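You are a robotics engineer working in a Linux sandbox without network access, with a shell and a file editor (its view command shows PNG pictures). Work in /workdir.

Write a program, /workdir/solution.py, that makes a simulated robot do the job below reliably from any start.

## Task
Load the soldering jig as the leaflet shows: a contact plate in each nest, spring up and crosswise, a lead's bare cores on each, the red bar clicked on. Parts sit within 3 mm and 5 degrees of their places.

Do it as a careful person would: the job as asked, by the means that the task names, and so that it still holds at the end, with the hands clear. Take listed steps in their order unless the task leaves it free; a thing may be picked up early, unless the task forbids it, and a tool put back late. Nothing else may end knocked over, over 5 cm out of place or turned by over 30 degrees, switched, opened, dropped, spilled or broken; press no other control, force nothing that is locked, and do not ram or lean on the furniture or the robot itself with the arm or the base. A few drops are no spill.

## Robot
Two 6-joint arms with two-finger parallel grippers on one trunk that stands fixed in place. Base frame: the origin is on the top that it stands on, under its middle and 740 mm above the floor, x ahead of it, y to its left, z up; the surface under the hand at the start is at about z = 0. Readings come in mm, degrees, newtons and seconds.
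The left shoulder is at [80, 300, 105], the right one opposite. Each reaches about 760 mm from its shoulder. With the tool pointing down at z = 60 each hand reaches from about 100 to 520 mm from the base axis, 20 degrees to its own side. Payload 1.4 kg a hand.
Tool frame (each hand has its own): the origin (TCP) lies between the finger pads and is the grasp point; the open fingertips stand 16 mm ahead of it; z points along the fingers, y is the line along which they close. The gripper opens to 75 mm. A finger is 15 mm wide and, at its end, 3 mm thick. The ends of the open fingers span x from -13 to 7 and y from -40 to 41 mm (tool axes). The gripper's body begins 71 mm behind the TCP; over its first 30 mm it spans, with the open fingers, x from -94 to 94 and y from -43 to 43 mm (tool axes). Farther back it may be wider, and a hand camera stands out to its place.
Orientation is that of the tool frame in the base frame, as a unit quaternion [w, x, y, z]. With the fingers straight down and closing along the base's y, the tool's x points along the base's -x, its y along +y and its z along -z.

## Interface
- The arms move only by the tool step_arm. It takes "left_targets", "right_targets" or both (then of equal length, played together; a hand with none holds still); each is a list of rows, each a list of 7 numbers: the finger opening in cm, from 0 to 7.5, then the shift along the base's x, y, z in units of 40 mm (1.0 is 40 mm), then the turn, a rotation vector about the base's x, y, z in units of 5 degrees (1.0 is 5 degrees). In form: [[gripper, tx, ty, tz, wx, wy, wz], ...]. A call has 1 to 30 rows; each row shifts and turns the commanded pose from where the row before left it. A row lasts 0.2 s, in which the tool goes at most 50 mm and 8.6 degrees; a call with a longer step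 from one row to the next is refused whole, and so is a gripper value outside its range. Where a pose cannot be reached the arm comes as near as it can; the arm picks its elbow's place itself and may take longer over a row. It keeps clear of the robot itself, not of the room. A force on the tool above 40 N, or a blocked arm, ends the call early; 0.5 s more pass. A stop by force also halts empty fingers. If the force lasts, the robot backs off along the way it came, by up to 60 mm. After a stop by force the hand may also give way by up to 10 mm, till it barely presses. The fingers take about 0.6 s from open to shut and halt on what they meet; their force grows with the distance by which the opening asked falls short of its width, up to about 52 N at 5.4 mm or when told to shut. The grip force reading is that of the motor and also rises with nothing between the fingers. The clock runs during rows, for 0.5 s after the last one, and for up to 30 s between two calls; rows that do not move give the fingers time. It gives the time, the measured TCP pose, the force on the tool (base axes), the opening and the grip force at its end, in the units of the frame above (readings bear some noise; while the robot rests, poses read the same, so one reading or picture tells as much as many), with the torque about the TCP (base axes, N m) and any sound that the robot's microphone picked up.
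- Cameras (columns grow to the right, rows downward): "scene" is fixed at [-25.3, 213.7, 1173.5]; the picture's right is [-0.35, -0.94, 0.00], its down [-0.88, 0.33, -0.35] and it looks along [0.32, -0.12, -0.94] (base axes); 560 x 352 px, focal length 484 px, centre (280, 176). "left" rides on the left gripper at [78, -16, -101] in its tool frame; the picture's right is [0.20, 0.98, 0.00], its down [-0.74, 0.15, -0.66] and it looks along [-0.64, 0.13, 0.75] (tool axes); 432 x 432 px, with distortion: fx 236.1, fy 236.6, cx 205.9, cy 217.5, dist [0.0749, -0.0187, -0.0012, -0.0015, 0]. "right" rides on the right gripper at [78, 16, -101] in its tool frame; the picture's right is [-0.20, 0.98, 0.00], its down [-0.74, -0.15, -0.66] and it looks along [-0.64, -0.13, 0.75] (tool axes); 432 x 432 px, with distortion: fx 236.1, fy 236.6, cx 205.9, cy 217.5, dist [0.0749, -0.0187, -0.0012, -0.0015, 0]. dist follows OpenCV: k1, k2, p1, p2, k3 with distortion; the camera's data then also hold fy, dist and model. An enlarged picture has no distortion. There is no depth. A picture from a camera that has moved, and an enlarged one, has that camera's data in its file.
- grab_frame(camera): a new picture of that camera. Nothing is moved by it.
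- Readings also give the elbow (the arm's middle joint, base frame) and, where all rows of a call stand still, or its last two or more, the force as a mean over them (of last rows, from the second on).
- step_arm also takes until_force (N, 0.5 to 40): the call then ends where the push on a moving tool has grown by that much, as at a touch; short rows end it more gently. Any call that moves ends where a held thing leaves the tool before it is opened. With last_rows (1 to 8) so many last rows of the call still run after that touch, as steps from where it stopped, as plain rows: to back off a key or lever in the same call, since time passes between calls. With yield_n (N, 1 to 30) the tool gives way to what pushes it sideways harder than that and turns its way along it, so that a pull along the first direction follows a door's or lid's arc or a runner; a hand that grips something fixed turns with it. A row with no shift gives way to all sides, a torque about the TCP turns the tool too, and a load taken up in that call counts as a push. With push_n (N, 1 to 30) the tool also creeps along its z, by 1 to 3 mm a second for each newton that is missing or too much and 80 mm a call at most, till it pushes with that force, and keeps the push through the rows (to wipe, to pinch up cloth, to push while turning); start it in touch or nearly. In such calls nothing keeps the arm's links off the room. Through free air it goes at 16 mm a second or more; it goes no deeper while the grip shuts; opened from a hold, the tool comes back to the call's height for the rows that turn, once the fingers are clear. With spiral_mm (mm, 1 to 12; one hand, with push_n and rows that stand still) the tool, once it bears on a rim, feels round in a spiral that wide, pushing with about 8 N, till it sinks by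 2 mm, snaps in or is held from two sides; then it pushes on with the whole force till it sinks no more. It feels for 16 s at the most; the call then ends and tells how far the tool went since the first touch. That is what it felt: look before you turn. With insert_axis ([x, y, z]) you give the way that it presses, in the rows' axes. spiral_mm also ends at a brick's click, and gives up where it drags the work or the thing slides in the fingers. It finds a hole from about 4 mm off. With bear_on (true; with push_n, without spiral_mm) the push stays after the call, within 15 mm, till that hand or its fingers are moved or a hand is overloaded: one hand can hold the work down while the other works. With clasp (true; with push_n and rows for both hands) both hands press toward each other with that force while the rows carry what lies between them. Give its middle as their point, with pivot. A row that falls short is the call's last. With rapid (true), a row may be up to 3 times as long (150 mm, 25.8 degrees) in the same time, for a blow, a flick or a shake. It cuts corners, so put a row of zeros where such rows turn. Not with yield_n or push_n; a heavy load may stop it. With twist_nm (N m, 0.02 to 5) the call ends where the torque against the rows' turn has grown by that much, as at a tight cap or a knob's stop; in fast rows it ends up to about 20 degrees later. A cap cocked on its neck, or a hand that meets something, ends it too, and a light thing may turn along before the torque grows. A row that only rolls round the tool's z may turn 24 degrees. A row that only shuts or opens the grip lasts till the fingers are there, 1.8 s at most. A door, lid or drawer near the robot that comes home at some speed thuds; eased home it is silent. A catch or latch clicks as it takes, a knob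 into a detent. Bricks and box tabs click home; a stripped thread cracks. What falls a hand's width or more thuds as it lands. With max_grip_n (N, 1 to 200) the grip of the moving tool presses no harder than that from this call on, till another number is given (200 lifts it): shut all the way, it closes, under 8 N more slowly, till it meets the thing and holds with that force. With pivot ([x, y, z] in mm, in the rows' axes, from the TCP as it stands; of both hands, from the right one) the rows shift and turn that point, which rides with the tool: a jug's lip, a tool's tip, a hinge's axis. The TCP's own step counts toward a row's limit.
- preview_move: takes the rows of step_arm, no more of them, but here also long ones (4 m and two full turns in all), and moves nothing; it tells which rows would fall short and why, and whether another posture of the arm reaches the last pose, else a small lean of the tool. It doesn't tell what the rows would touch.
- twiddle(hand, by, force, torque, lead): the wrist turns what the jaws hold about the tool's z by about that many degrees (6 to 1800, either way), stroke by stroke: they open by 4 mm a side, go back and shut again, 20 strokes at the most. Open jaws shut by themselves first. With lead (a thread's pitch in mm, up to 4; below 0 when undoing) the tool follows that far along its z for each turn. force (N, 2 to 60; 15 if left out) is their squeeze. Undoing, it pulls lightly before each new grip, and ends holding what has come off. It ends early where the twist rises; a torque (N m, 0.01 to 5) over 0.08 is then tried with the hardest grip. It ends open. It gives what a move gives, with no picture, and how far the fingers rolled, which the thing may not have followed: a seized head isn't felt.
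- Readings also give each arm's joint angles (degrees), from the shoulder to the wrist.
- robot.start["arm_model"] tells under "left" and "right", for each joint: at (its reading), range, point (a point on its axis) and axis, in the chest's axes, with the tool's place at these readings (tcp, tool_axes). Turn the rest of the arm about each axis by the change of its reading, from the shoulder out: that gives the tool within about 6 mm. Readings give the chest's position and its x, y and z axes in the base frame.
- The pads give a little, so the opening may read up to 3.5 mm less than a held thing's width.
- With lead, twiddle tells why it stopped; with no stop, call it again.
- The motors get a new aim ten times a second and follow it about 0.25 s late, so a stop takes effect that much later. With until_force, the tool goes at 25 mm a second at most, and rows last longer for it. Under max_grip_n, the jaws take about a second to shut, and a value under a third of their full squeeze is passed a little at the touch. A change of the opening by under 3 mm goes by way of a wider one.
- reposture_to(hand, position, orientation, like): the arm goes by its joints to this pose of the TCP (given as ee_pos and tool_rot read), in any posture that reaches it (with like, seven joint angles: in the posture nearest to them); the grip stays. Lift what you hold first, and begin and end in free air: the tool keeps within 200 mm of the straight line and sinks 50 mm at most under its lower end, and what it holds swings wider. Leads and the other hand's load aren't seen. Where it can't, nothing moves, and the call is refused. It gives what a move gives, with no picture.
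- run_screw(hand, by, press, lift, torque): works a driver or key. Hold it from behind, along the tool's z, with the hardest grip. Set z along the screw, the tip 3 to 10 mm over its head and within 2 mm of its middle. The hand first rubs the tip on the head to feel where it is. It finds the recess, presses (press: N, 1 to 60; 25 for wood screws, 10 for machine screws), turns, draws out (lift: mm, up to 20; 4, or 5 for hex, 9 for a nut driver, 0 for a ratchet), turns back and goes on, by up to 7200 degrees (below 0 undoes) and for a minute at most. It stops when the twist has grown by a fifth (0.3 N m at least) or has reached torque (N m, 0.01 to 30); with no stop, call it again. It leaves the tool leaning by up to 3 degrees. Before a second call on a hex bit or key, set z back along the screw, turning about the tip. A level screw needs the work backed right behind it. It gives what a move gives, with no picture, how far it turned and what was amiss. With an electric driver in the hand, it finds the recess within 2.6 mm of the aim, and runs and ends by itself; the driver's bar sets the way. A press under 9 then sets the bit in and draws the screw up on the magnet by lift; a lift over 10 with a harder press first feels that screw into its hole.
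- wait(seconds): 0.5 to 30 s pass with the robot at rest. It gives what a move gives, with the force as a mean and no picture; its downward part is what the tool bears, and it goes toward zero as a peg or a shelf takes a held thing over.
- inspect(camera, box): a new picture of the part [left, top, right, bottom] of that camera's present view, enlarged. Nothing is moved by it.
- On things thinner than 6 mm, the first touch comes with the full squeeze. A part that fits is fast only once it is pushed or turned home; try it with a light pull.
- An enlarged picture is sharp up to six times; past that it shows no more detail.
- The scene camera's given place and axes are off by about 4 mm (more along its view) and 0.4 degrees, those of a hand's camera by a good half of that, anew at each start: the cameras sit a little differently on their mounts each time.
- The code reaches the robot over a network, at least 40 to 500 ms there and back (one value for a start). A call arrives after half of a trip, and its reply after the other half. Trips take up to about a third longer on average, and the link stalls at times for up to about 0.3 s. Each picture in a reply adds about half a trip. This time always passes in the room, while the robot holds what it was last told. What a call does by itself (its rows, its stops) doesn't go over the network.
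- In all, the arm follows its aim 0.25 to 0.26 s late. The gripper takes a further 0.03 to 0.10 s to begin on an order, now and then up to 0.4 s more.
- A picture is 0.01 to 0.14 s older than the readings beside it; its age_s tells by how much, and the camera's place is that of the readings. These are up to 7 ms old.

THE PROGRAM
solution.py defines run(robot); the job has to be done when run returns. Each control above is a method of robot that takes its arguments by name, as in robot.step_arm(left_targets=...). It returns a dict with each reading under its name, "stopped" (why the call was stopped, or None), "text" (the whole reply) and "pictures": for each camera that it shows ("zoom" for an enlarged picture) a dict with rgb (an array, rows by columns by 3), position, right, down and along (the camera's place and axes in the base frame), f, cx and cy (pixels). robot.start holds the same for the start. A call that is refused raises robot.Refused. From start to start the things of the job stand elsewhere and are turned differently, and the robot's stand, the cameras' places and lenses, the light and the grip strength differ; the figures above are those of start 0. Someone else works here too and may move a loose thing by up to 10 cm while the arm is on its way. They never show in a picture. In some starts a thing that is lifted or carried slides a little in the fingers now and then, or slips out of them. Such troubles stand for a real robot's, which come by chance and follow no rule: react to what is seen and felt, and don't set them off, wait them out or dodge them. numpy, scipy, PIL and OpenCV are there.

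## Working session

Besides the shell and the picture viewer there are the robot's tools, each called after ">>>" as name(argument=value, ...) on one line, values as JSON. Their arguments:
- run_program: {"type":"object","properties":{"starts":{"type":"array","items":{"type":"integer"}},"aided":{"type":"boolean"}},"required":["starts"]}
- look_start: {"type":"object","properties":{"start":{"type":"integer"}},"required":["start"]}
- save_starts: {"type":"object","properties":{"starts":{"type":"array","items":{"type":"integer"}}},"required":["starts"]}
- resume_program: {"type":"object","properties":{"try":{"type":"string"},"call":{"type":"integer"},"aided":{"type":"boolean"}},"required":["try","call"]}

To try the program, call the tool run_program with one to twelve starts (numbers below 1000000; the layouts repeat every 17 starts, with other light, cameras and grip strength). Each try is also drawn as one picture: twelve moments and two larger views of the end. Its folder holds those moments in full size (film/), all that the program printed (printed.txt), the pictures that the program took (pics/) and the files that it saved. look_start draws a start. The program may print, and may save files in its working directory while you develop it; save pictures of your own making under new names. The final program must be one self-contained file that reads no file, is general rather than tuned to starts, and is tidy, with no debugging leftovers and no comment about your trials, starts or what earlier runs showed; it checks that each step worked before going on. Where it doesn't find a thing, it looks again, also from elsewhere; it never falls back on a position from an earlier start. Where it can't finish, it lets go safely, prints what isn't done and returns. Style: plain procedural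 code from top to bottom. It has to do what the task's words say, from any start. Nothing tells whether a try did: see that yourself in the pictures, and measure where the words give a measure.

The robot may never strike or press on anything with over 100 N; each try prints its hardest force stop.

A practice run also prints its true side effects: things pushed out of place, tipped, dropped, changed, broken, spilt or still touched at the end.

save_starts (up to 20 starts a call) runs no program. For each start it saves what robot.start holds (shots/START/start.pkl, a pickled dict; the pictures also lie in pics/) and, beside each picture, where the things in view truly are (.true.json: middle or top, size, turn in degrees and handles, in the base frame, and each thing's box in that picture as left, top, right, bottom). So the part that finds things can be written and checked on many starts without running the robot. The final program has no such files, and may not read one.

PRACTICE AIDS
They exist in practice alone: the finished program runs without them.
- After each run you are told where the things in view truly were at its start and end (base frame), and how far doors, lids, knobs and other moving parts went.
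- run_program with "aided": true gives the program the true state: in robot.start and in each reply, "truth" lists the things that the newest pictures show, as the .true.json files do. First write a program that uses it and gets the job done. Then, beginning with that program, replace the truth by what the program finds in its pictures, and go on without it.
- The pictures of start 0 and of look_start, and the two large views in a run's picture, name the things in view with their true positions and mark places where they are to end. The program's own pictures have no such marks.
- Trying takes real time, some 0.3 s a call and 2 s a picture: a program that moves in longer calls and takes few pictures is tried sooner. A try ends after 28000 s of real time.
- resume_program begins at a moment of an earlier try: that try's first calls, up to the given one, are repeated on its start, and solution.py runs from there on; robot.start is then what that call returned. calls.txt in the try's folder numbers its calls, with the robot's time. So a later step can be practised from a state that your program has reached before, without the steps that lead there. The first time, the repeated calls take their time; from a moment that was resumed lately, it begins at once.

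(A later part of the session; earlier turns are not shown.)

```bash
cd /workdir && cat src/p5_move.py src/p6_find.py src/p7_parts.py
```

```text
# ---------------------------------------------------------------------------------------------
# Keeping clear

BODY = np.array([(x, y, z) for y in (-50, -25, 0, 25, 50) for z in (-71, -101)
                 for x in np.linspace(-94, 8, 6)]
                + [(x, y, z) for y in (-37, -12, 12, 37)
                   for x, z in ((94, -87), (62, -115), (110, -105), (35, -120))])


def map_points(height, cell=CELL):
    """The points of a level map of the table, rows along x and columns along y."""
    x, y = np.meshgrid(*[np.arange(low, high, cell) for low, high in MAP_RANGE], indexing="ij")
    return np.stack([x, y, np.full(x.shape, float(height))], -1).astype(np.float32)


def map_cells(points):
    """Row and column of the map's cells under some points."""
    return tuple(np.clip(np.rint((points[..., k] - low) / CELL), 0, (high - low) / CELL - 1).astype(int)
                 for k, (low, high) in enumerate(MAP_RANGE))


def widened(heights, margin):
    size = 2 * int(round(margin / CELL)) + 1
    return cv2.dilate(heights, cv2.getStructuringElement(cv2.MORPH_ELLIPSE, (size, size)))


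def fixed_heights(arms):
    """Height map of the jig and of what must be left alone: leaflet, stock, walls and robot."""
    x, y, heights = map_points(0).transpose(2, 0, 1)
    parts = [((abs(x) < BASE_HALF[0]) & (abs(y) < BASE_HALF[1]), BASE_TOP),
             ((abs(x - RAIL_X) < 3) & (abs(y) < 119), RAIL_TOP),
             (np.hypot(x - POST_X, abs(y) - POST_Y) < 10, POST_TOP),
             (np.hypot(x - POST_X, abs(y) - POST_Y) < 4, PIN_TOP),
             ((x > 160) & (abs(y) < 215), np.minimum(10 + 2 * (x - 160), 275)),
             (x > 215, 90), ((x > 345) | (y > 685), 2000)]
    parts += [((abs(x - comb) < 6) & (abs(y) < 119), COMB_TOP) for comb in COMB_X]
    parts += [(np.hypot(x - NEST_X, y - lane) < NEST_RADIUS, NEST_TOP) for lane in LANES]
    for point, radius, top in [((20, 0, 0), 55, 2000)] + [(arm.points[0], 60, 130) for arm in arms]:
        place = carry(arms[0].base, [point])[0]
        parts.append((np.hypot(x - place[0], y - place[1]) < radius, top))
    for inside, top in parts:
        heights = np.maximum(heights, inside * top)
    return heights.astype(np.float32)


def loose_heights(job, without=None):
    """Height map of the boards and of the parts that lie about."""
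    heights = np.zeros_like(job.fixed)
    for thing in job.things:
        if thing is not without:
            points = carry(thing.pose, thing.kind.points)
            np.maximum.at(heights, map_cells(points), points[:, 2])
    return np.maximum(widened(heights, 3), job.boards)


def obstacles(job, without=None):
    """The height maps against which the fingers, the hand's body and the arm are checked."""
    loose = loose_heights(job, without)
    everything = np.maximum(job.fixed, loose)
    return SimpleNamespace(fixed=job.fixed, loose=loose, everything=everything,
                           close=widened(everything, 4), near=widened(everything, 12), far=job.far)


def finger_points(opening):
    levels = np.array([16, 12, 8, 4, 0, -7, -15, -25, -36, -48, -60])
    back, front, thick = [np.interp(-levels, -FINGER[:, 0], column) for column in FINGER.T[1:]]
    return np.array([(x, side * (opening / 2 + y), z) for z, x0, x1, t in zip(levels, back, front, thick)
                     for x in np.linspace(x0, x1, 4) for y in (0, t) for side in (-1, 1)])


def height_over(heights, points):
    """The least height of the points, along their last axis, over a height map."""
    return (points[..., 2] - heights[map_cells(points)]).min(-1)


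def body_clearance(arm, q, room):
    """Tool poses for joint angles, and the room left under the hand's body and the wrist."""
    T, _, joints = true_chain(arm, q)
    wrist = np.concatenate([joints[..., 3:5, :], carry(T, [(-44, 0, -130)])], -2)
    body = carry(T, BODY)
    shoulder = np.linalg.norm((body - joints[..., :1, :])[..., :2], axis=-1).min(-1)
    return T, np.minimum.reduce([height_over(room.near, body), height_over(room.far, wrist) - 40, shoulder - 72])


def clearance(arm, q, room):
    """The room left under the whole hand and what it holds."""
    T, gap = body_clearance(arm, q, room)
    points = finger_points(arm.opening)[::3]
    if arm.held:
        points = np.vstack([points, carry(arm.grip, arm.held.kind.hull)])
    return np.minimum(gap, height_over(room.near, carry(T, points)))


def travel(job, arm, goal):
    """Go to joint angles by the lowest of several arched routes that stays clear."""
    room = obstacles(job, arm.held)
    arches = [(0, 0), (0, 4), (0, 8), (0.25, 6), (0, 14), (0.5, 10), (0.3, 20), (1, 8), (1, 22)]
    routes = np.array([[arm.q] + [q + (TUCKED - q) * (0, fold, fold, fold, fold, 0) - (0, lift, 0, 0, 0, 0)
                                  for q in (arm.q, goal)] + [goal] for fold, lift in arches])
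    dense = np.concatenate([np.linspace(routes[:, k], routes[:, k + 1], count, axis=1)
                            for k, count in enumerate((8, 30, 8))], 1)
    gaps, places = clearance(arm, dense, room), true_chain(arm, dense)[0][..., :3, 3]
    wanted = np.minimum.reduce([np.full(gaps.shape, 25.0)] + [
        gaps[:, [end]] + 0.25 * np.linalg.norm(places - places[:, [end]], axis=-1) for end in (0, -1)])
    best = np.argmax(np.minimum((gaps - wanted).min(1), -2))
    route = list(routes[best, 1:]) if best else [goal]
    arm.fix, arm.trim, arm.settlings = np.eye(4), np.array([0, -0.2, 0, 0, 0, 0]), 0
    return send(arm, leading(arm, route) + [goal])[1]


def park(job, arm):
    """Draw the hand in and turn the arm outward, clear of the work."""
    outward = 50 * arm.outward * np.sign(arm.axes[0, 2])
    goal = TUCKED + (outward, 0, 0, 0, 0, 0)
    if np.abs(arm.q - goal).max() > 5:
        travel(job, arm, goal)


def take_turn(job, arm):
    """Make way for one arm: only one is over the work at a time."""
    for other in job.arms:
        if other is not arm:
            park(job, other)


# ---------------------------------------------------------------------------------------------
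# Finding the jig, and correcting the arms by it

def features(view):
    """How black, how bright red and how brown each pixel of a view is, from 0 to 1."""
    if "features" not in view.maps:
        colours = log_colours(view, 1)
        warmth = colours[..., 0] - colours[..., 1]
        warmth -= min(np.percentile(warmth[view.free > 0], 10), 0.15)
        hollow = cv2.morphologyEx(colours[..., 0], cv2.MORPH_BLACKHAT, np.ones((61, 61)))
        black = np.clip(2 * hollow - 0.8, 0, 1) * np.clip(1.4 - 4 * warmth, 0, 1)
        view.maps["features"] = np.dstack([black, 4 * warmth - 2.4, 2.5 * warmth]).clip(0, 1)
    return view.maps["features"]


def from_above(views, height, cell=CELL):
    """Maps of the three features at one height, as means over the views, and their weight."""
    points = map_points(height, cell)
    total, weight = np.zeros_like(points), np.zeros_like(points[..., :1])
    for view in views:
        eye = view.pose[:3, 3].astype(np.float32)
        near = np.ix_(abs(points[:, 0, 0] - eye[0]) < 1.6 * eye[2], abs(points[0, :, 1] - eye[1]) < 1.6 * eye[2])
        local = (points[near] - eye) @ view.pose[:3, :3].astype(np.float32)
        if local.size:
            pixels = to_pixels(view, local)
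            steepness = (eye[2] - height) ** 2 / (local ** 2).sum(-1)
            worth = (sample(view.free, pixels) * (local[..., 2] > 30) * steepness ** 2)[..., None]
            total[near] += worth * sample(features(view), pixels)
            weight[near] += worth
    return (*np.moveaxis(total / (weight + 2e-3), -1, 0), weight[..., 0])


def rough_jig(views):
    """Pose of the big brown base in the frame that the views are placed in."""
    cell = 5.0
    _, _, brown, weight = from_above(views, BASE_TOP, cell)
    brown = (brown - 0.42) * np.minimum(weight * 20, 1)
    offsets = cell * np.stack(np.mgrid[-48:49, -48:49], -1)
    options = []
    for yaw in range(-24, 25, 4):
        outside = (np.abs(offsets @ pose(turn=(0, 0, yaw))[:2, :2]) - BASE_HALF).max(-1)
        template = np.select([outside < -30, outside < 0, outside < 25], [0.3, 1.0, -1.0], 0.0)
        score = cv2.filter2D(brown, -1, template / template.clip(0).sum(), borderType=cv2.BORDER_CONSTANT)
        place = map_points(0, cell)[np.unravel_index(score.argmax(), score.shape)]
        options.append((score.max(), pose(place, (0, 0, yaw))))
    return max(options, key=lambda option: option[0])


def jig_as_seen(arm, view, errors):
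    """The nudge by which the jig would seem displaced in a view, were these the arm's errors."""
    truly = true_chain(arm, np.broadcast_to(view.q, errors.shape[:-1] + (6,)), view.slack, errors)[0]
    return difference(view.pose @ inverse(truly @ arm.camera), np.eye(4))


def sensitivity(arm, view):
    """How the jig seems displaced in a view: now, and for each unit of each error's size."""
    trials = arm.errors + np.vstack([np.zeros(len(ERROR_SIZE)), 0.1 * np.diag(ERROR_SIZE)])
    seen = jig_as_seen(arm, view, trials)
    return seen[0], (seen[1:] - seen[0]).T / 0.1


def wobble(view, shift, turn):
    """Spread of the jig's seeming pose that comes of a small unknown shift and turn of the hand."""
    lever = np.eye(6)
    lever[:3, 3:] = np.radians(np.cross(np.eye(3), view.pose[:3, 3] + 100 * view.pose[:3, 2]))
    return lever @ spread_of(shift, turn) @ lever.T


def learn_errors(arm):
    """Fit the arm's errors to all its sightings of the jig."""
    for _ in range(3):
        normal, pull = np.eye(len(ERROR_SIZE)), (ERROR_MEAN - arm.errors) / ERROR_SIZE
        for view, doubt in arm.sightings:
            miss, slope = sensitivity(arm, view)
            trust = np.linalg.inv(doubt)
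            trust /= 1 + miss @ trust @ miss / 60 * (len(arm.sightings) > 4)
            normal += slope.T @ trust @ slope
            pull -= slope.T @ trust @ miss
        arm.doubt = np.linalg.inv(normal)
        arm.errors = arm.errors + ERROR_SIZE * (arm.doubt @ pull)


def find_jig(view):
    """Fit the jig in a view, searching as widely as the arm's errors are in doubt."""
    arm = view.arm
    place_view(view)
    slope = sensitivity(arm, view)[1]
    spread = slope @ arm.doubt @ slope.T + wobble(view, 1.0, 0.2)
    return fit([view], jig_shape, np.eye(4), spread, 0.4, tries=2 if arm.sightings else 5)


def learn_from(views):
    """Learn an arm's errors from its views of the jig, the clearest first."""
    arm, views = views[0].arm, list(views)
    while views:
        results = [find_jig(view) for view in views[:1 if len(arm.sightings) > 1 else None]]
        best = np.argmax([merit(result) for result in results])
        view, result = views.pop(best), results[best]
        note("  jig", arm.side, result.share, result.edges, difference(result.pose, np.eye(4)))
        if result.edges >= 100 and result.share > 0.3:
            view.pose = inverse(result.pose) @ view.pose
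            doubt = np.linalg.inv(result.told / 2 + 1e-3 * np.eye(6)) + wobble(view, 0.4, 0.06)
            arm.sightings.append((SimpleNamespace(**vars(view)), doubt))
            learn_errors(arm)


def align(arm):
    """Correct the hand's pose where it stands by a picture of the jig."""
    view = look(arm)
    result = fit([view], jig_shape, np.eye(4), wobble(view, 1.5, 0.25), 0.4)
    if result.edges >= 40 and result.share > 0.35:
        arm.fix = inverse(result.pose) @ arm.fix
    return result


def in_sight(arm, T, points):
    """How many of the points the camera would show clear of the fingers, from tool poses."""
    x, y, z = np.moveaxis(carry(inverse(T @ arm.camera), points), -1, 0)
    return ((abs(x) < 0.8 * z) & (y > -0.8 * z) & (y < 0.25 * z) & (z < 420)
            & ((y < -0.15 * z) | (abs(x) > 0.25 * z))).sum(-1)


def swing_pose(arm, bearing, radius, height, pitch=0.0, turn=0.0):
    """Tool pose by its bearing (outward of straight ahead) and distance from the shoulder."""
    angle = np.radians(bearing * arm.outward)
    point = arm.points[0] * (1, 1, 0) + (radius * np.cos(angle), radius * np.sin(angle), height)
    return arm.base @ hand_pose(point, bearing * arm.outward + turn, pitch)


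def find_fingertips(arm, view):
    """Correct the camera's place on the hand by where it shows the open fingers."""
    seen = SimpleNamespace(**{**vars(view), "pose": arm.camera, "free": np.ones_like(view.free)})
    result = fit([seen], fingertip_shape, np.eye(4), spread_of((2, 2, 2.5), 0.15), 0.3, tries=4)
    if result.share > 0.5:
        arm.camera = inverse(result.pose) @ arm.camera
    return result.share > 0.5


def first_look(job):
    """Look round with the hands drawn in. Finds the fingertips and, roughly, the jig."""
    for arm in job.arms:
        for bearing in (0, 25, 45):
            send(arm, [solve(arm, swing_pose(arm, bearing, 225, 135))[0]], WIDE_OPEN)
            if find_fingertips(arm, look(arm, carry(tool_pose(arm), [(0, 0, 5)])[0], 2.2)):
                break
    for pitch, radius, height in ((0, 225, 135), (20, 300, 160)):
        for arm in job.arms:
            for bearing in (-58, -20, 18, 55):
                send(arm, [solve(arm, swing_pose(arm, bearing, radius, height, pitch))[0]], 0)
                job.views.append(look(arm))
        score, jig = rough_jig(job.views)
        if score > 0.12:
            for arm in job.arms:
                arm.base = inverse(jig) @ arm.base
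            return True
    return False


def calibrate(job, arm):
    """Look at the jig from varied postures till the arm's errors are known."""
    take_turn(job, arm)
    count = 1500
    points = RANDOM.uniform((-230, -300, 95), (90, 300, 150), (count, 3))
    poses = (pose(points, np.outer(RANDOM.uniform(-150, 150, count), (0, 0, 1)))
             @ pose(turn=np.outer(180 - RANDOM.uniform(-25, 30, count), (0, 1, 0)))
             @ pose(turn=np.outer(RANDOM.uniform(-15, 15, count), (1, 0, 0))))
    q, usable = solve(arm, poses)
    shown = in_sight(arm, poses, JIG_EDGES[:, :3]) * usable * (clearance(arm, q, obstacles(job)) > 45)
    options = q[np.argsort(-shown)[:max(12, min(120, (shown > 190).sum()))]]
    goal, views = options[0], []
    for _ in range(7):
        travel(job, arm, goal)
        views.append(look(arm))
        apart = np.linalg.norm((options[:, None] - [view.q for view in views]) * (1, 1, 1, 1, 1, 0.4), axis=-1)
        goal = options[apart.min(1).argmax()]
    learn_from(views)
    job.views += views
    for view in job.views:
        place_view(view)
    return len(arm.sightings) >= 5


def survey(job, offset=0.0):
    """Photograph the table within reach of both arms; offset varies the viewpoints."""
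    views = []
    for arm in job.arms:
        take_turn(job, arm)
        set_fingers(arm, 0)
        room = obstacles(job)
        for radius, height, pitch, bearings in ((215, 135, 0, (60, 20, -20, -58)),
                                                (345, 125, 0, (-66, -40, -14, 12, 38, 64)),
                                                (440, 125, 20, (46, 20, -6, -30, -54))):
            for bearing in bearings:
                q, usable = solve(arm, swing_pose(arm, bearing + offset * 12, radius + abs(offset) * 15,
                                                  height, pitch, offset * 25))
                if usable and clearance(arm, q, room) > 25 and travel(job, arm, q):
                    views.append(look(arm))
    return views


def new_job(robot):
    arms = [new_arm(robot, side) for side in ("left", "right")]
    return SimpleNamespace(arms=arms, things=[], views=[])


def set_up(job):
    """Find the jig and correct both arms by it. Returns whether that worked."""
    if not first_look(job):
        return False
    job.fixed = fixed_heights(job.arms)
    job.far, job.boards = widened(job.fixed, 46), np.zeros_like(job.fixed)
    return all([calibrate(job, arm) or calibrate(job, arm) for arm in job.arms])


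# ---------------------------------------------------------------------------------------------
# Finding the parts

def match(maps, template, yaws):
    """Best score of a template at each cell, over maps by height and yaws, with height and yaw."""
    size = map_points(0).shape[:2]
    offsets = CELL * np.stack(np.meshgrid(*[fft.fftfreq(n, 1 / n) for n in size], indexing="ij"), -1)
    spectra = {height: fft.rfft2(image) for height, image in maps.items()}
    best = np.zeros((3,) + size, np.float32)
    for yaw in yaws:
        kernel = template(*np.abs(offsets @ pose(turn=(0, 0, yaw))[:2, :2]).transpose(2, 0, 1))
        kernel = kernel / np.where(kernel > 0, (kernel > 0).sum(), (kernel < 0).sum())
        pattern = fft.rfft2(kernel.astype(np.float32))
        for height, spectrum in spectra.items():
            score = fft.irfft2(spectrum * pattern, size)
            better = score > best[0]
            best[0][better], best[1][better], best[2][better] = score[better], height, yaw
    return best


def blot(image, points, margin):
    """Set a map to zero round some points."""
    for row, column in zip(*map_cells(points)):
        cv2.circle(image, (int(column), int(row)), int(margin / CELL), 0, -1)


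def spot_parts(job, views):
    """List the parts that the views seem to show, likeliest first, and map the boards."""
    job.things = [thing for thing in job.things if thing.place is not None]
    layers = {height: from_above(views, height) for height in (4, 12, 20, 28)}
    allowed = widened(job.fixed, 8) < 60
    allowed &= (map_points(0)[..., 1] > TABLE_EDGE) & (carry(inverse(job.arms[0].base), map_points(0))[..., 0] > 125)
    black = {height: layer[0] * allowed for height, layer in layers.items()}
    red = {12: layers[12][1] * allowed}
    for kind, maps in ((BAR, red), (LEAD, black), (PLATE, black)):
        for thing in job.things:
            for image in maps.values():
                blot(image, carry(thing.pose, thing.kind.points), 7)
        score, heights, yaws = match(maps, kind.template, kind.yaws)
        for count in range(kind.count + 2):
            cell = np.unravel_index(score.argmax(), score.shape)
            needed = sum(thing.kind is kind for thing in job.things) < kind.count
            if score[cell] < (0.2 if needed else 0.45):
                break
            T = pose(map_points(heights[cell])[cell], (0, 0, yaws[cell])) @ pose(-kind.middle)
            job.things.append(SimpleNamespace(kind=kind, pose=T, place=None, seen_by=None,
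                                              score=score[cell], failures=0))
            blot(score, carry(T, kind.points), 12)
    _, red, brown, weight = layers[20]
    wood = ((brown > 0.4) & (red < 0.3) & (widened(job.fixed, 8) == 0)).astype(np.uint8)
    job.boards = BOARD_TOP * cv2.morphologyEx(wood, cv2.MORPH_OPEN, np.ones((5, 5))).astype(np.float32)
    job.unseen = weight < 0.05


def darkest_spot(view, point):
    """The point moved sideways onto the nearest dark patch of a plate's size."""
    eye = view.pose[:3, 3]
    distance = np.linalg.norm(point - eye)
    scale = view.f / distance
    red = log_colours(view, 2)[..., 0]
    red = np.where(view.free, red, np.median(red))
    dark = cv2.GaussianBlur(red, (0, 0), 16 * scale) - cv2.GaussianBlur(red, (0, 0), 6 * scale)
    pixels = np.dstack(np.mgrid[:PICTURE, :PICTURE][::-1])
    dark *= np.exp(-((pixels - project(view, [point])) ** 2).sum(-1) / (30 * scale) ** 2)
    pixel = pixels[np.unravel_index(dark.argmax(), dark.shape)]
    return eye + distance * unit(view.pose[:3, :3] @ np.r_[(pixel - view.centre) / view.f, 1])


def in_depth(view, point, size):
    """Spread of a pose along the camera's line of sight to a point."""
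    ray = np.r_[size * unit(point - view.pose[:3, 3]), 0, 0, 0]
    return np.outer(ray, ray)


def locate_plate(views, T):
    """A plate's pose, however it lies: first its disc, then which way that faces and is turned."""
    view = views[-1]
    middle, results = darkest_spot(view, carry(T, [PLATE.middle])[0]), []
    for leans in ([(0, 0)], [(yaw, 35) for yaw in range(0, 360, 60)] + [(yaw, 85) for yaw in range(0, 180, 30)]):
        starts = [pose(middle, (0, 0, yaw)) @ pose(turn=(tilt, 0, 0)) @ pose(-PLATE.middle) for yaw, tilt in leans]
        discs = [fit([view], disc_shape, start, spread_of(2, (10, 10, 0.1) if tilt_of(start) else 0.5, start)
                     + in_depth(view, middle, 8), 0.3, 2) for start in starts]
        for disc in sorted(discs, key=merit)[-4:]:
            guesses = [disc.pose @ pose(PLATE.middle, (flip, 0, 0)) @ pose(-PLATE.middle, (0, 0, spin))
                       for flip in (0, 180) for spin in range(0, 360, 10)]
            results.append(best_guess([view], plate_shape, guesses, spread_of(2, 6) + in_depth(view, middle, 4), 0.22))
        if results[0].share > 0.7:
            break
    return max(results, key=merit)


def cable_shape(eye):
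    """The plain part of a lead's cable, about its middle."""
    return rod_outline(eye, (-65, 0, 0), (65, 0, 0), CABLE_RADIUS, 4, -RED)


def locate_lead(views, T):
    """A lead's pose: first the line of its cable, then which end is which."""
    T = T @ pose(LEAD.middle)
    T = pose(T[:3, 3], (0, 0, yaw_of(T)))
    T = fit(views, cable_shape, T, spread_of((0.1, 4, 6), (0.1, 4, 2), T), 0.4, 4).pose
    spread = spread_of((2, 1, 2), (2, 1, 0.5), T)
    guesses = [T @ pose((shift, 0, 0), (0, 0, turn)) @ pose(-LEAD.middle)
               for shift in np.arange(-36, 37, 2.5) for turn in (0, 180)]
    T = best_guess(views, lead_shape, guesses, spread, 0.35, 8).pose
    return fit(views, lead_shape, T, spread, 0.3, 2)


def locate_bar(views, T):
    return fit(views, bar_shape, T, spread_of((7, 4, 4), (1.5, 2, 1.5), T), 0.35, 4)
```

```bash
cd /workdir && cat src/p8_kinds.py src/p9_handle.py src/pa_main.py
```

```text
# ---------------------------------------------------------------------------------------------
# The three kinds of parts: how they look from above, how to hold them and where they belong

def cloud(*boxes):
    """Points all through some boxes, each given by two corners."""
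    return np.vstack([np.stack(np.meshgrid(*[np.linspace(a, b, int((b - a) / 4) + 2)
                                             for a, b in zip(*box)]), -1).reshape(-1, 3) for box in boxes])


def grasp(tips, yaw, pitch, opening, widths, focus, effort=0.0):
    """A grasp in the part's frame. The fingers reach down to tips and shut to a width within
    widths; the camera watches focus."""
    hand = hand_pose((0, 0, 0), yaw, pitch)
    shift = tips - carry(hand, [(0.5, 0, TIP_Z - 4)])[0]
    shift[2] = tips[2] - carry(hand, finger_points(0))[:, 2].min()
    return SimpleNamespace(hand=pose(shift) @ hand, opening=opening, widths=widths, focus=focus,
                           effort=effort + (pitch / 25) ** 2)


PITCHES = (-30, -20, -10, 0, 10, 20, 28, 35)
PLATE = SimpleNamespace(
    name="plate", count=5, shape=plate_shape, locate=locate_plate, middle=np.array([0, 0, 1.5]),
    template=lambda x, y: np.select([np.hypot(x, y) < 11.5, abs(np.hypot(x, y) - 19) < 3], [1, -1]),
    yaws=[0], points=np.vstack([cloud(CROSSBAR, ((-8, -8, 0), (8, 8, 3))), ring((0, 0, 3), 13, 16, ANY)[:, :3]]),
    hull=np.vstack([ring((0, 0, 0), DISC_RADIUS, 12, ANY)[:, :3], CROSSBAR]),
    lying=np.eye(4), viewpoints=[(15, 0, 70)], zooms=(4, 4), keys=[(0, 0, 0)],
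    grasps=[grasp((SPRING_X, 0, 5.8), yaw, pitch, opening, (0.25, 3), (0, 0, 5), effort)
            for yaw in (-90, 90) for pitch in PITCHES for opening, effort in ((12, 0), (7, 2))],
    places=pose([(NEST_X, lane, NEST_FLOOR) for lane in LANES], (0, 0, 180)),
    way_in=[(0, 0, 8), (0, 0, -1)])
LEAD = SimpleNamespace(
    name="lead", count=5, shape=lead_shape, locate=locate_lead, middle=np.array([82.0, 0, 0]),
    template=lambda x, y: (x < 86) * np.select([y < 2.5, abs(y - 9) < 2], [1, -1]), yaws=range(0, 180, 3),
    points=cloud(((-38, -10, 0), (-16, 10, 2)), ((-16, -4, 0), (4, 4, 5)), ((4, -2, 0), (208, 2, 3))),
    hull=np.array([(-38, -11, -2), (-38, 11, -2), (0, 0, -6.5), (208, -5, -1), (208, 5, -1)]
                  + [(x, 0, -3) for x in range(10, 200, 10)]),
    lying=pose((0, 0, 6.5), (0, 1.2, 0)), viewpoints=[(-15, 0, 110), (45, 0, 110)], zooms=(1, 2),
    keys=[(0, 0, 0), (136, 0, 0)],
    grasps=[grasp((x, 0, -6.5), yaw, pitch, opening, (3.5, 7.5), (focus, 0, 0), effort)
            for x, yaw, focus, opening, effort in ((58, 0, 18, 16, 0), (46, 0, 10, 16, 0.5), (72, 0, 22, 10, 2.5),
                                                   (112, 180, 150, 16, 1.5), (100, 180, 140, 10, 4))
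            for pitch in PITCHES],
    places=pose([(-92.8, lane, 27.5) for lane in LANES]),
    way_in=[(-1.7, 0, 13), (-1.7, 0, -0.5), (2, 0, -1.5)])
BAR = SimpleNamespace(
    name="bar", count=1, shape=bar_shape, locate=locate_bar, middle=np.array([0, 0, 12.0]),
    template=lambda x, y: np.select([(x < 146) & (y < 10), (x < 156) & (y < 22)], [1, -1]),
    yaws=range(0, 180, 3), points=cloud(BEAM, HANDLE),
    hull=np.array([(x, y, 0) for x in np.linspace(-146, 146, 30) for y in (-11, 11)]),
    lying=np.eye(4), viewpoints=[(-15, 0, 120), (45, 0, 120)], zooms=(1, 2),
    keys=[(-POST_Y, 0, 0), (POST_Y, 0, 0)],
    grasps=[grasp((0, 0, 12.5), yaw, pitch, 28, (11, 19), (focus, 0, 15))
            for yaw, focus in ((0, -40), (180, 40)) for pitch in PITCHES],
    places=pose((POST_X, 0, POST_TOP), [(0, 0, -90), (0, 0, 90)]),
    way_in=[(0, 0, 23), (0, 0, -1)])


# ---------------------------------------------------------------------------------------------
# Planning

def backed_off(hand, distance):
    """Hand poses drawn back as steeply upward as the plane of the pads allows."""
    closing = hand[..., :3, 1]
    return pose(distance * unit((0, 0, 1) - closing * closing[..., 2:] + 1e-9)) @ hand


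def effort_of(arm, hands, opening, room):
    """How awkward it is to open or shut the fingers at these hand poses; infinite if it can't be done."""
    effort = np.full(len(hands), np.inf)
    wrists = carry(inverse(arm.base) @ hands, [(-44, 0, -166)])[:, 0] - arm.points[0]
    near = np.flatnonzero((np.hypot(wrists[:, 0], wrists[:, 1]) < 540) & (tilt_of(hands) > 125))
    if len(near):
        q, usable = solve(arm, hands[near])
        above, free = solve(arm, backed_off(hands[near], HOVER), q, rounds=4)
        fingers = carry(hands[near], finger_points(opening))
        gap = body_clearance(arm, q, room)[1]
        usable &= free & (gap > 3) & (height_over(room.fixed, fingers) > -6)
        effort[near] = np.where(usable, (
            12 / np.maximum(np.minimum(spare(arm, q), spare(arm, above)), 1)
            + (55 - above[:, 2]).clip(0) / 6 + (q[:, 2] - 135).clip(0) / 3 + (15 - gap).clip(0) / 4
            + (-height_over(room.loose, fingers)).clip(0) / 2
            + (-2 - height_over(room.close, fingers)).clip(0, 10) / 5), np.inf)
    return effort


def efforts(job, grasps, poses, room):
    """Effort by arm, grasp and pose of the part."""
    return np.array([[effort_of(arm, poses @ way.hand, way.opening, room) + way.effort for way in grasps]
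                     for arm in job.arms])


def free_spots(job, kind, lying, room, count):
    """Poses in which a part could be laid down, lying so, clear of everything."""
    draws = RANDOM.uniform((-260, -640, 0, 0, 0, -180), (140, 640, 0, 0, 0, 180), (20000, 6))
    draws[::2, 1] = RANDOM.normal(job.arms[0].base[1, 3], 130, 10000)
    draws[:, 2] = BASE_TOP * (kind is PLATE) * (np.abs(draws[:, :2]) < np.subtract(BASE_HALF, 20)).all(1)
    spots = pose(draws[:, :3], draws[:, 3:]) @ pose(-kind.middle * (1, 1, 0)) @ lying
    points = carry(spots, kind.hull)
    cells = map_cells(points)
    clear = (widened(room.everything, 16)[cells] == draws[:, 2:3]) & ~job.unseen[cells]
    inside = (points[..., 1] > TABLE_EDGE + 30) & (carry(inverse(job.arms[0].base), points)[..., 0] > 125)
    return spots[(clear & inside).all(1)][:count]


def plan(job, thing, goals, grasps, lying, direct=True):
    """The next move that brings a part toward one of the goals: arm, grasp, target, and the goal's
    number if the target is one. Where no grasp serves both ends, the target is a spot between."""
    room = obstacles(job, thing)
    taking = efforts(job, grasps, thing.pose[None], room)
    if np.isinf(taking.min()) or not len(goals):
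        return None
    taking += RANDOM.uniform(0, 2 * thing.failures, taking.shape)
    placing = efforts(job, grasps, goals, room) + (tilt_of(goals) / 25) ** 2
    total, targets = taking + placing + (0 if direct else np.inf), goals
    if not total.min() < 14:
        spots = free_spots(job, thing.kind, lying, room, 600)
        laying, onward = efforts(job, grasps, spots, room), placing.min(2, keepdims=True)
        for _ in range(3):
            by_spot = laying + (laying + onward).min((0, 1)) + 5
            onward = np.minimum(onward, by_spot.min(2, keepdims=True, initial=np.inf))
        total, targets = np.concatenate([total, taking + by_spot], 2), np.concatenate([goals, spots])
    if np.isinf(total.min()):
        return None
    arm, way, target = np.unravel_index(total.argmin(), total.shape)
    return SimpleNamespace(arm=job.arms[arm], grasp=grasps[way], target=targets[target],
                           goal=target if target < len(goals) else None, effort=total.min())


def plan_righting(job, thing):
    """A move that takes a tipped plate by its rim and sets it down where it falls upright."""
    T, room = thing.pose, obstacles(job, thing)
    hinge = unit(np.cross(T[:3, 2], (0, 0, 1)) + 1e-9)
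    heading = np.degrees(np.arctan2(hinge[1], hinge[0]))
    middle = carry(T, [PLATE.middle])[0]
    grasps = [SimpleNamespace(hand=inverse(T) @ hand_pose(middle, heading + side, pitch) @ pose((0, 0, 5 - TIP_Z)),
                              opening=38, widths=(22, 30), focus=PLATE.middle, effort=(pitch / 45) ** 2)
              for side in (-90, 90) for pitch in (-40, -33, -20, 0, 20, 33, 39, 44)]
    attitudes = [pose(turn=hinge * (tilt_of(T) - tilt)) @ pose(-middle) @ T
                 for tilt in (tilt_of(T), 0, 25, 45, 56, 64)]
    lying, *leaning = [raised(A, -carry(A, PLATE.hull)[:, 2].min()) for A in attitudes]
    goals = np.concatenate([free_spots(job, PLATE, A, room, 120) for A in leaning])
    move = plan(job, thing, goals, grasps, lying)
    if move:
        move.goal = None
    return move


# ---------------------------------------------------------------------------------------------
# Handling a part

def viewing_postures(job, arm, thing):
    """The handiest joint angles from which an arm sees a part from all its viewpoints, and their cost."""
    kind, middle = thing.kind, carry(thing.pose, [thing.kind.middle])[0]
    offsets = np.array(kind.viewpoints, float)
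    hands = np.array([hand_pose(middle, yaw, pitch) for yaw in range(0, 360, 15) for pitch in (-15, 0, 15, 30)])
    hands = hands @ pose(-offsets.mean(0))
    hands = pose(np.outer(offsets[:, 0] - offsets[:, 0].mean(), thing.pose[:3, 1]))[:, None] @ hands
    q, usable = solve(arm, hands)
    hidden = 1 - in_sight(arm, hands, carry(thing.pose, kind.hull)) / len(kind.hull)
    cost = (30 * hidden + np.abs((q - arm.q) * (1, 1, 1, 1, 1, 0.4)).max(-1) / 40 + 10 / spare(arm, q).clip(1)
            + (55 - q[..., 2]).clip(0) / 8 + (180 - tilt_of(hands)) / 15
            + RANDOM.uniform(0, 1 + 2 * thing.failures, len(q[0])))
    cost = np.where(usable & (clearance(arm, q, obstacles(job)) > 20), cost, np.inf).max(0)
    return q[:, cost.argmin()], cost.min()


def photograph(job, thing, arms):
    """Close pictures of a part by the handiest of some arms; none if they can't get there."""
    (postures, cost), arm = min(((viewing_postures(job, arm, thing), arm) for arm in arms),
                                key=lambda option: option[0][1])
    if np.isinf(cost):
        return []
    take_turn(job, arm)
    views, arm.opening = [], 12
    for q in postures:
        travel(job, arm, q)
        if thing.place is not None:
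            align(arm)
        views.append(look(arm, carry(thing.pose, [thing.kind.middle])[0], thing.kind.zooms[0]))
    return views


def recognised(result, share=0.38):
    return result.edges >= 24 and result.share > share


def examine(job, thing, arms):
    """Find out exactly how a loose part lies. Returns whether it was recognised."""
    for _ in range(2):
        views = photograph(job, thing, arms)
        if not views:
            return False
        result = thing.kind.locate(views, thing.pose)
        note("examine", thing, result, views)
        taken = [other for other in job.things if other.kind is thing.kind and other.place is not None
                 and np.linalg.norm(difference(result.pose, other.pose)[:3]) < 12]
        if recognised(result) and not taken:
            thing.pose, thing.seen_by = result.pose, views[0].arm
            return True
        thing.failures += 1
    return False


def sight_part(arm, kind, T, focus, spread):
    """Fit a part that is expected at T in an enlarged picture of the point focus."""
    view = look(arm, carry(T, [focus])[0], kind.zooms[1])
    lever = np.eye(6)
    lever[:3, 3:] = -np.radians(np.cross(np.eye(3), T[:3, :3] @ focus)).T
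    result = fit([view], kind.shape, T, lever @ spread @ lever.T, 0.25, 2)
    note("sight", SimpleNamespace(kind=kind, pose=T), result, [view])
    return result


def check_grip(arm):
    """See how the held part sits in the fingers. Returns whether it is still there."""
    tool, best = tool_pose(arm), None
    for looseness in (1, 3):
        spread = spread_of((1.5 * looseness, 0.5, 0.7 * looseness), (1, 1.5 * looseness, 1), tool)
        result = sight_part(arm, arm.held.kind, tool @ arm.grip, arm.grasp.focus, spread)
        if best is None or result.share > best.share + 0.1:
            best = result
        if recognised(best, 0.5):
            break
    if recognised(best, 0.3):
        arm.grip = inverse(tool) @ best.pose
    return arm.width > arm.grasp.widths[0] or recognised(best, 0.5)


def pick_up(job, arm, thing, way):
    """Take a part up with a grasp. Returns whether the hand then holds it."""
    arm.opening = way.opening
    if not travel(job, arm, solve(arm, backed_off(thing.pose @ way.hand, HOVER))[0]):
        return False
    turn = (3, 3, 3) if thing.kind is PLATE else (2, 0.7, 1)
    result = sight_part(arm, thing.kind, thing.pose, way.focus, spread_of((2.5, 2.5, 1), turn, thing.pose))
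    if not recognised(result, 0.34):
        return False
    thing.pose = result.pose
    hand = thing.pose @ way.hand
    for _ in range(3):
        glide(arm, hand)
        miss = (inverse(tool_pose(arm)) @ hand)[:3, 3]
        note("at grasp", miss, arm.force)
        if np.abs(miss).max() < 2:
            break
    set_fingers(arm, 0)
    miss = (inverse(tool_pose(arm)) @ hand)[:3, 3]
    arm.held, arm.grasp, arm.grip = thing, way, pose(miss * (1, 0, 1)) @ inverse(way.hand)
    note("shut", arm.width)
    if arm.width > way.widths[1]:
        return False
    glide(arm, raised(tool_pose(arm), HOVER), settle=False)
    note("lifted", arm.width, arm.force)
    if check_grip(arm):
        return True
    arm.held = None
    return False


def misplacement(kind, T, target):
    """How far a part's key points are from where they belong: the most sideways, the most upward."""
    miss = carry(T, kind.keys) - carry(target, kind.keys)
    return np.hypot(miss[:, 0], miss[:, 1]).max(), miss[:, 2].max()


def seated(kind, T, target):
    aside, above = misplacement(kind, T, target)
    return aside < 2.2 and abs(above) < 3 and np.abs(difference(T, target)[3:]).max() < 4


def lower_in(arm, target):
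    """Steer the held part into its place on the jig by eye."""
    kind = arm.held.kind
    entry, *way_in = target @ pose(kind.way_in)
    for _ in range(3):
        for _ in range(4):
            if not glide(arm, entry @ inverse(arm.grip)):
                return
            align(arm)
            note("hover", difference(tool_pose(arm) @ arm.grip, entry))
            if misplacement(kind, tool_pose(arm) @ arm.grip, entry)[0] < 1.3:
                break
        for _ in range(2):
            for point in way_in:
                glide(arm, point @ inverse(arm.grip), step=4)
            align(arm)
            if not check_grip(arm):
                return
            note("down", arm.force, difference(tool_pose(arm) @ arm.grip, target))
            if is_clicked(arm) or seated(kind, tool_pose(arm) @ arm.grip, target):
                return
            if misplacement(kind, tool_pose(arm) @ arm.grip, target)[1] > 7:
                break


def let_go(job, arm):
    """Lower the held part onto what lies under it, open the fingers and draw the hand back."""
    thing = arm.held
    gap = height_over(obstacles(job, thing).everything, carry(tool_pose(arm) @ arm.grip, thing.kind.hull))
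    if gap > 3 and arm.width > arm.grasp.widths[0]:
        glide(arm, raised(tool_pose(arm), 0.5 - gap))
    thing.pose, arm.held = tool_pose(arm) @ arm.grip, None
    if gap > 3:
        thing.pose = raised(thing.pose, -height_over(job.fixed, carry(thing.pose, thing.kind.hull)))
    set_fingers(arm, max(arm.grasp.opening, arm.width + 6))
    glide(arm, backed_off(tool_pose(arm), HOVER), settle=False)


def put_down(job, arm, target, exact):
    """Carry the held part to a target and leave it there. Returns whether it is seen lying there."""
    thing = arm.held
    arrived = travel(job, arm, solve(arm, raised(target, HOVER + 6) @ inverse(arm.grip))[0])
    if arrived and exact:
        align(arm)
    if arrived and check_grip(arm):
        if exact:
            lower_in(arm, target)
        else:
            glide(arm, raised(target, 0.5) @ inverse(arm.grip))
    let_go(job, arm)
    if exact:
        align(arm)
    result = sight_part(arm, thing.kind, thing.pose, arm.grasp.focus, spread_of((1.5, 1.5, 1), 1.5, thing.pose))
    if recognised(result, 0.33):
        thing.pose = result.pose
    note("left", difference(thing.pose, target))
    return recognised(result, 0.33)


def is_clicked(arm):
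    """Whether the bar has been heard to snap on, and not to pop off since."""
    return arm.heard.rfind("snap") > arm.heard.rfind("pop")


def press_bar(job, arm, bar):
    """Press on the bar's handle with shut fingers till it clicks. Returns whether it holds."""
    room = obstacles(job)
    top = (POST_X, 0, POST_TOP + HANDLE[1, 2])
    hands = np.array([grasp(top, yaw, pitch, 0, None, None).hand
                      for pitch in (0, 10, 20, 30) for yaw in range(0, 360, 30)])
    hand = hands[np.argmin(effort_of(arm, hands, 0, room) + (180 - tilt_of(hands)) / 10)]
    arm.opening = 0
    if travel(job, arm, solve(arm, raised(hand, HOVER))[0]):
        align(arm)
        glide(arm, raised(hand, 6))
        for depth in range(0, 24, 3):
            if is_clicked(arm) or not glide(arm, raised(hand, -depth), settle=False):
                break
            note("press", depth, tool_pose(arm)[:3, 3], arm.force)
        glide(arm, raised(hand, HOVER), settle=False)
    return is_clicked(arm)


# ---------------------------------------------------------------------------------------------
# The job

def parts_of(job, kind, placed):
    return [thing for thing in job.things if thing.kind is kind and (thing.place is not None) == placed]


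def empty_places(job, kind):
    taken = [thing.place for thing in parts_of(job, kind, True)]
    return [place for place in range(len(kind.places)) if place not in taken]


def bring(job, thing, direct=True):
    """Move a part, in several moves if need be, to an empty place; if not direct, only out of the
    way. Returns whether that worked."""
    kind, empty = thing.kind, empty_places(job, thing.kind)
    for _ in range(8):
        checkpoint(job)
        move = plan(job, thing, kind.places[empty], kind.grasps, kind.lying, direct)
        if kind is PLATE and (move is None or tilt_of(thing.pose) > 50):
            move = plan_righting(job, thing)
        if move is None:
            return False
        note("plan", thing.kind.name, move.arm.side, move.goal, move.effort, move.target[:3, 3], "tilt %.0f" % tilt_of(move.target),
             difference(move.grasp.hand, pose(turn=(0, 180, 0))), move.grasp.opening)
        arm = move.arm
        if thing.seen_by is not arm and not examine(job, thing, [arm]):
            return False
        take_turn(job, arm)
        seen = pick_up(job, arm, thing, move.grasp) and put_down(job, arm, move.target, move.goal is not None)
        if arm.held:
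            let_go(job, arm)
        if move.goal is not None and (is_clicked(arm) or seen and seated(kind, thing.pose, move.target)):
            thing.place = empty[move.goal]
            return True
        if seen and not direct:
            return True
        thing.failures += not seen or move.goal is not None
        if not seen and not examine(job, thing, [arm]):
            return False
    return False


def confirm(job, thing):
    """Look at a placed part once more. One that is not seated counts as loose again."""
    target = thing.kind.places[thing.place]
    for _ in range(2):
        views = photograph(job, thing, [thing.seen_by])
        if views:
            result = fit(views, thing.kind.shape, target, spread_of(1.5, 1.5), 0.25, 2)
            note("examine", SimpleNamespace(kind=thing.kind, pose=target), result, views)
            if recognised(result, 0.3) and seated(thing.kind, result.pose, target):
                return True
        thing.failures += 1
    thing.place = thing.seen_by = None
    return False


def in_the_way(thing, kind, places):
    """Whether a part lies where a part of some kind is to go."""
    wanted = carry(kind.places[places], kind.points).reshape(-1, 3)
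    return KDTree(wanted[:, :2]).query(carry(thing.pose, thing.kind.points)[:, :2])[0].min() < 6


def load(job, kind):
    """Bring all parts of one kind to their places. Returns whether that worked."""
    surveys, lost = 0, False
    for _ in range(50):
        placed, loose = parts_of(job, kind, True), parts_of(job, kind, False)
        if len(placed) == kind.count:
            if kind is BAR or all([confirm(job, thing) for thing in placed]):
                return True
        elif not loose or lost and len(placed + loose) < kind.count:
            if surveys == 5:
                return False
            spot_parts(job, survey(job, RANDOM.uniform(-1, 1)))
            surveys, lost = surveys + 1, False
        else:
            blocking = [thing for thing in job.things
                        if thing.place is None and in_the_way(thing, kind, empty_places(job, kind))]
            thing = max(blocking or loose, key=lambda thing: thing.score + (bool(blocking) and not thing.seen_by))
            if not (bring(job, thing, thing.kind is kind and len(blocking) < 2) if thing.seen_by
                    else examine(job, thing, job.arms)):
                job.things, lost = [other for other in job.things if other is not thing], True
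    return False
```

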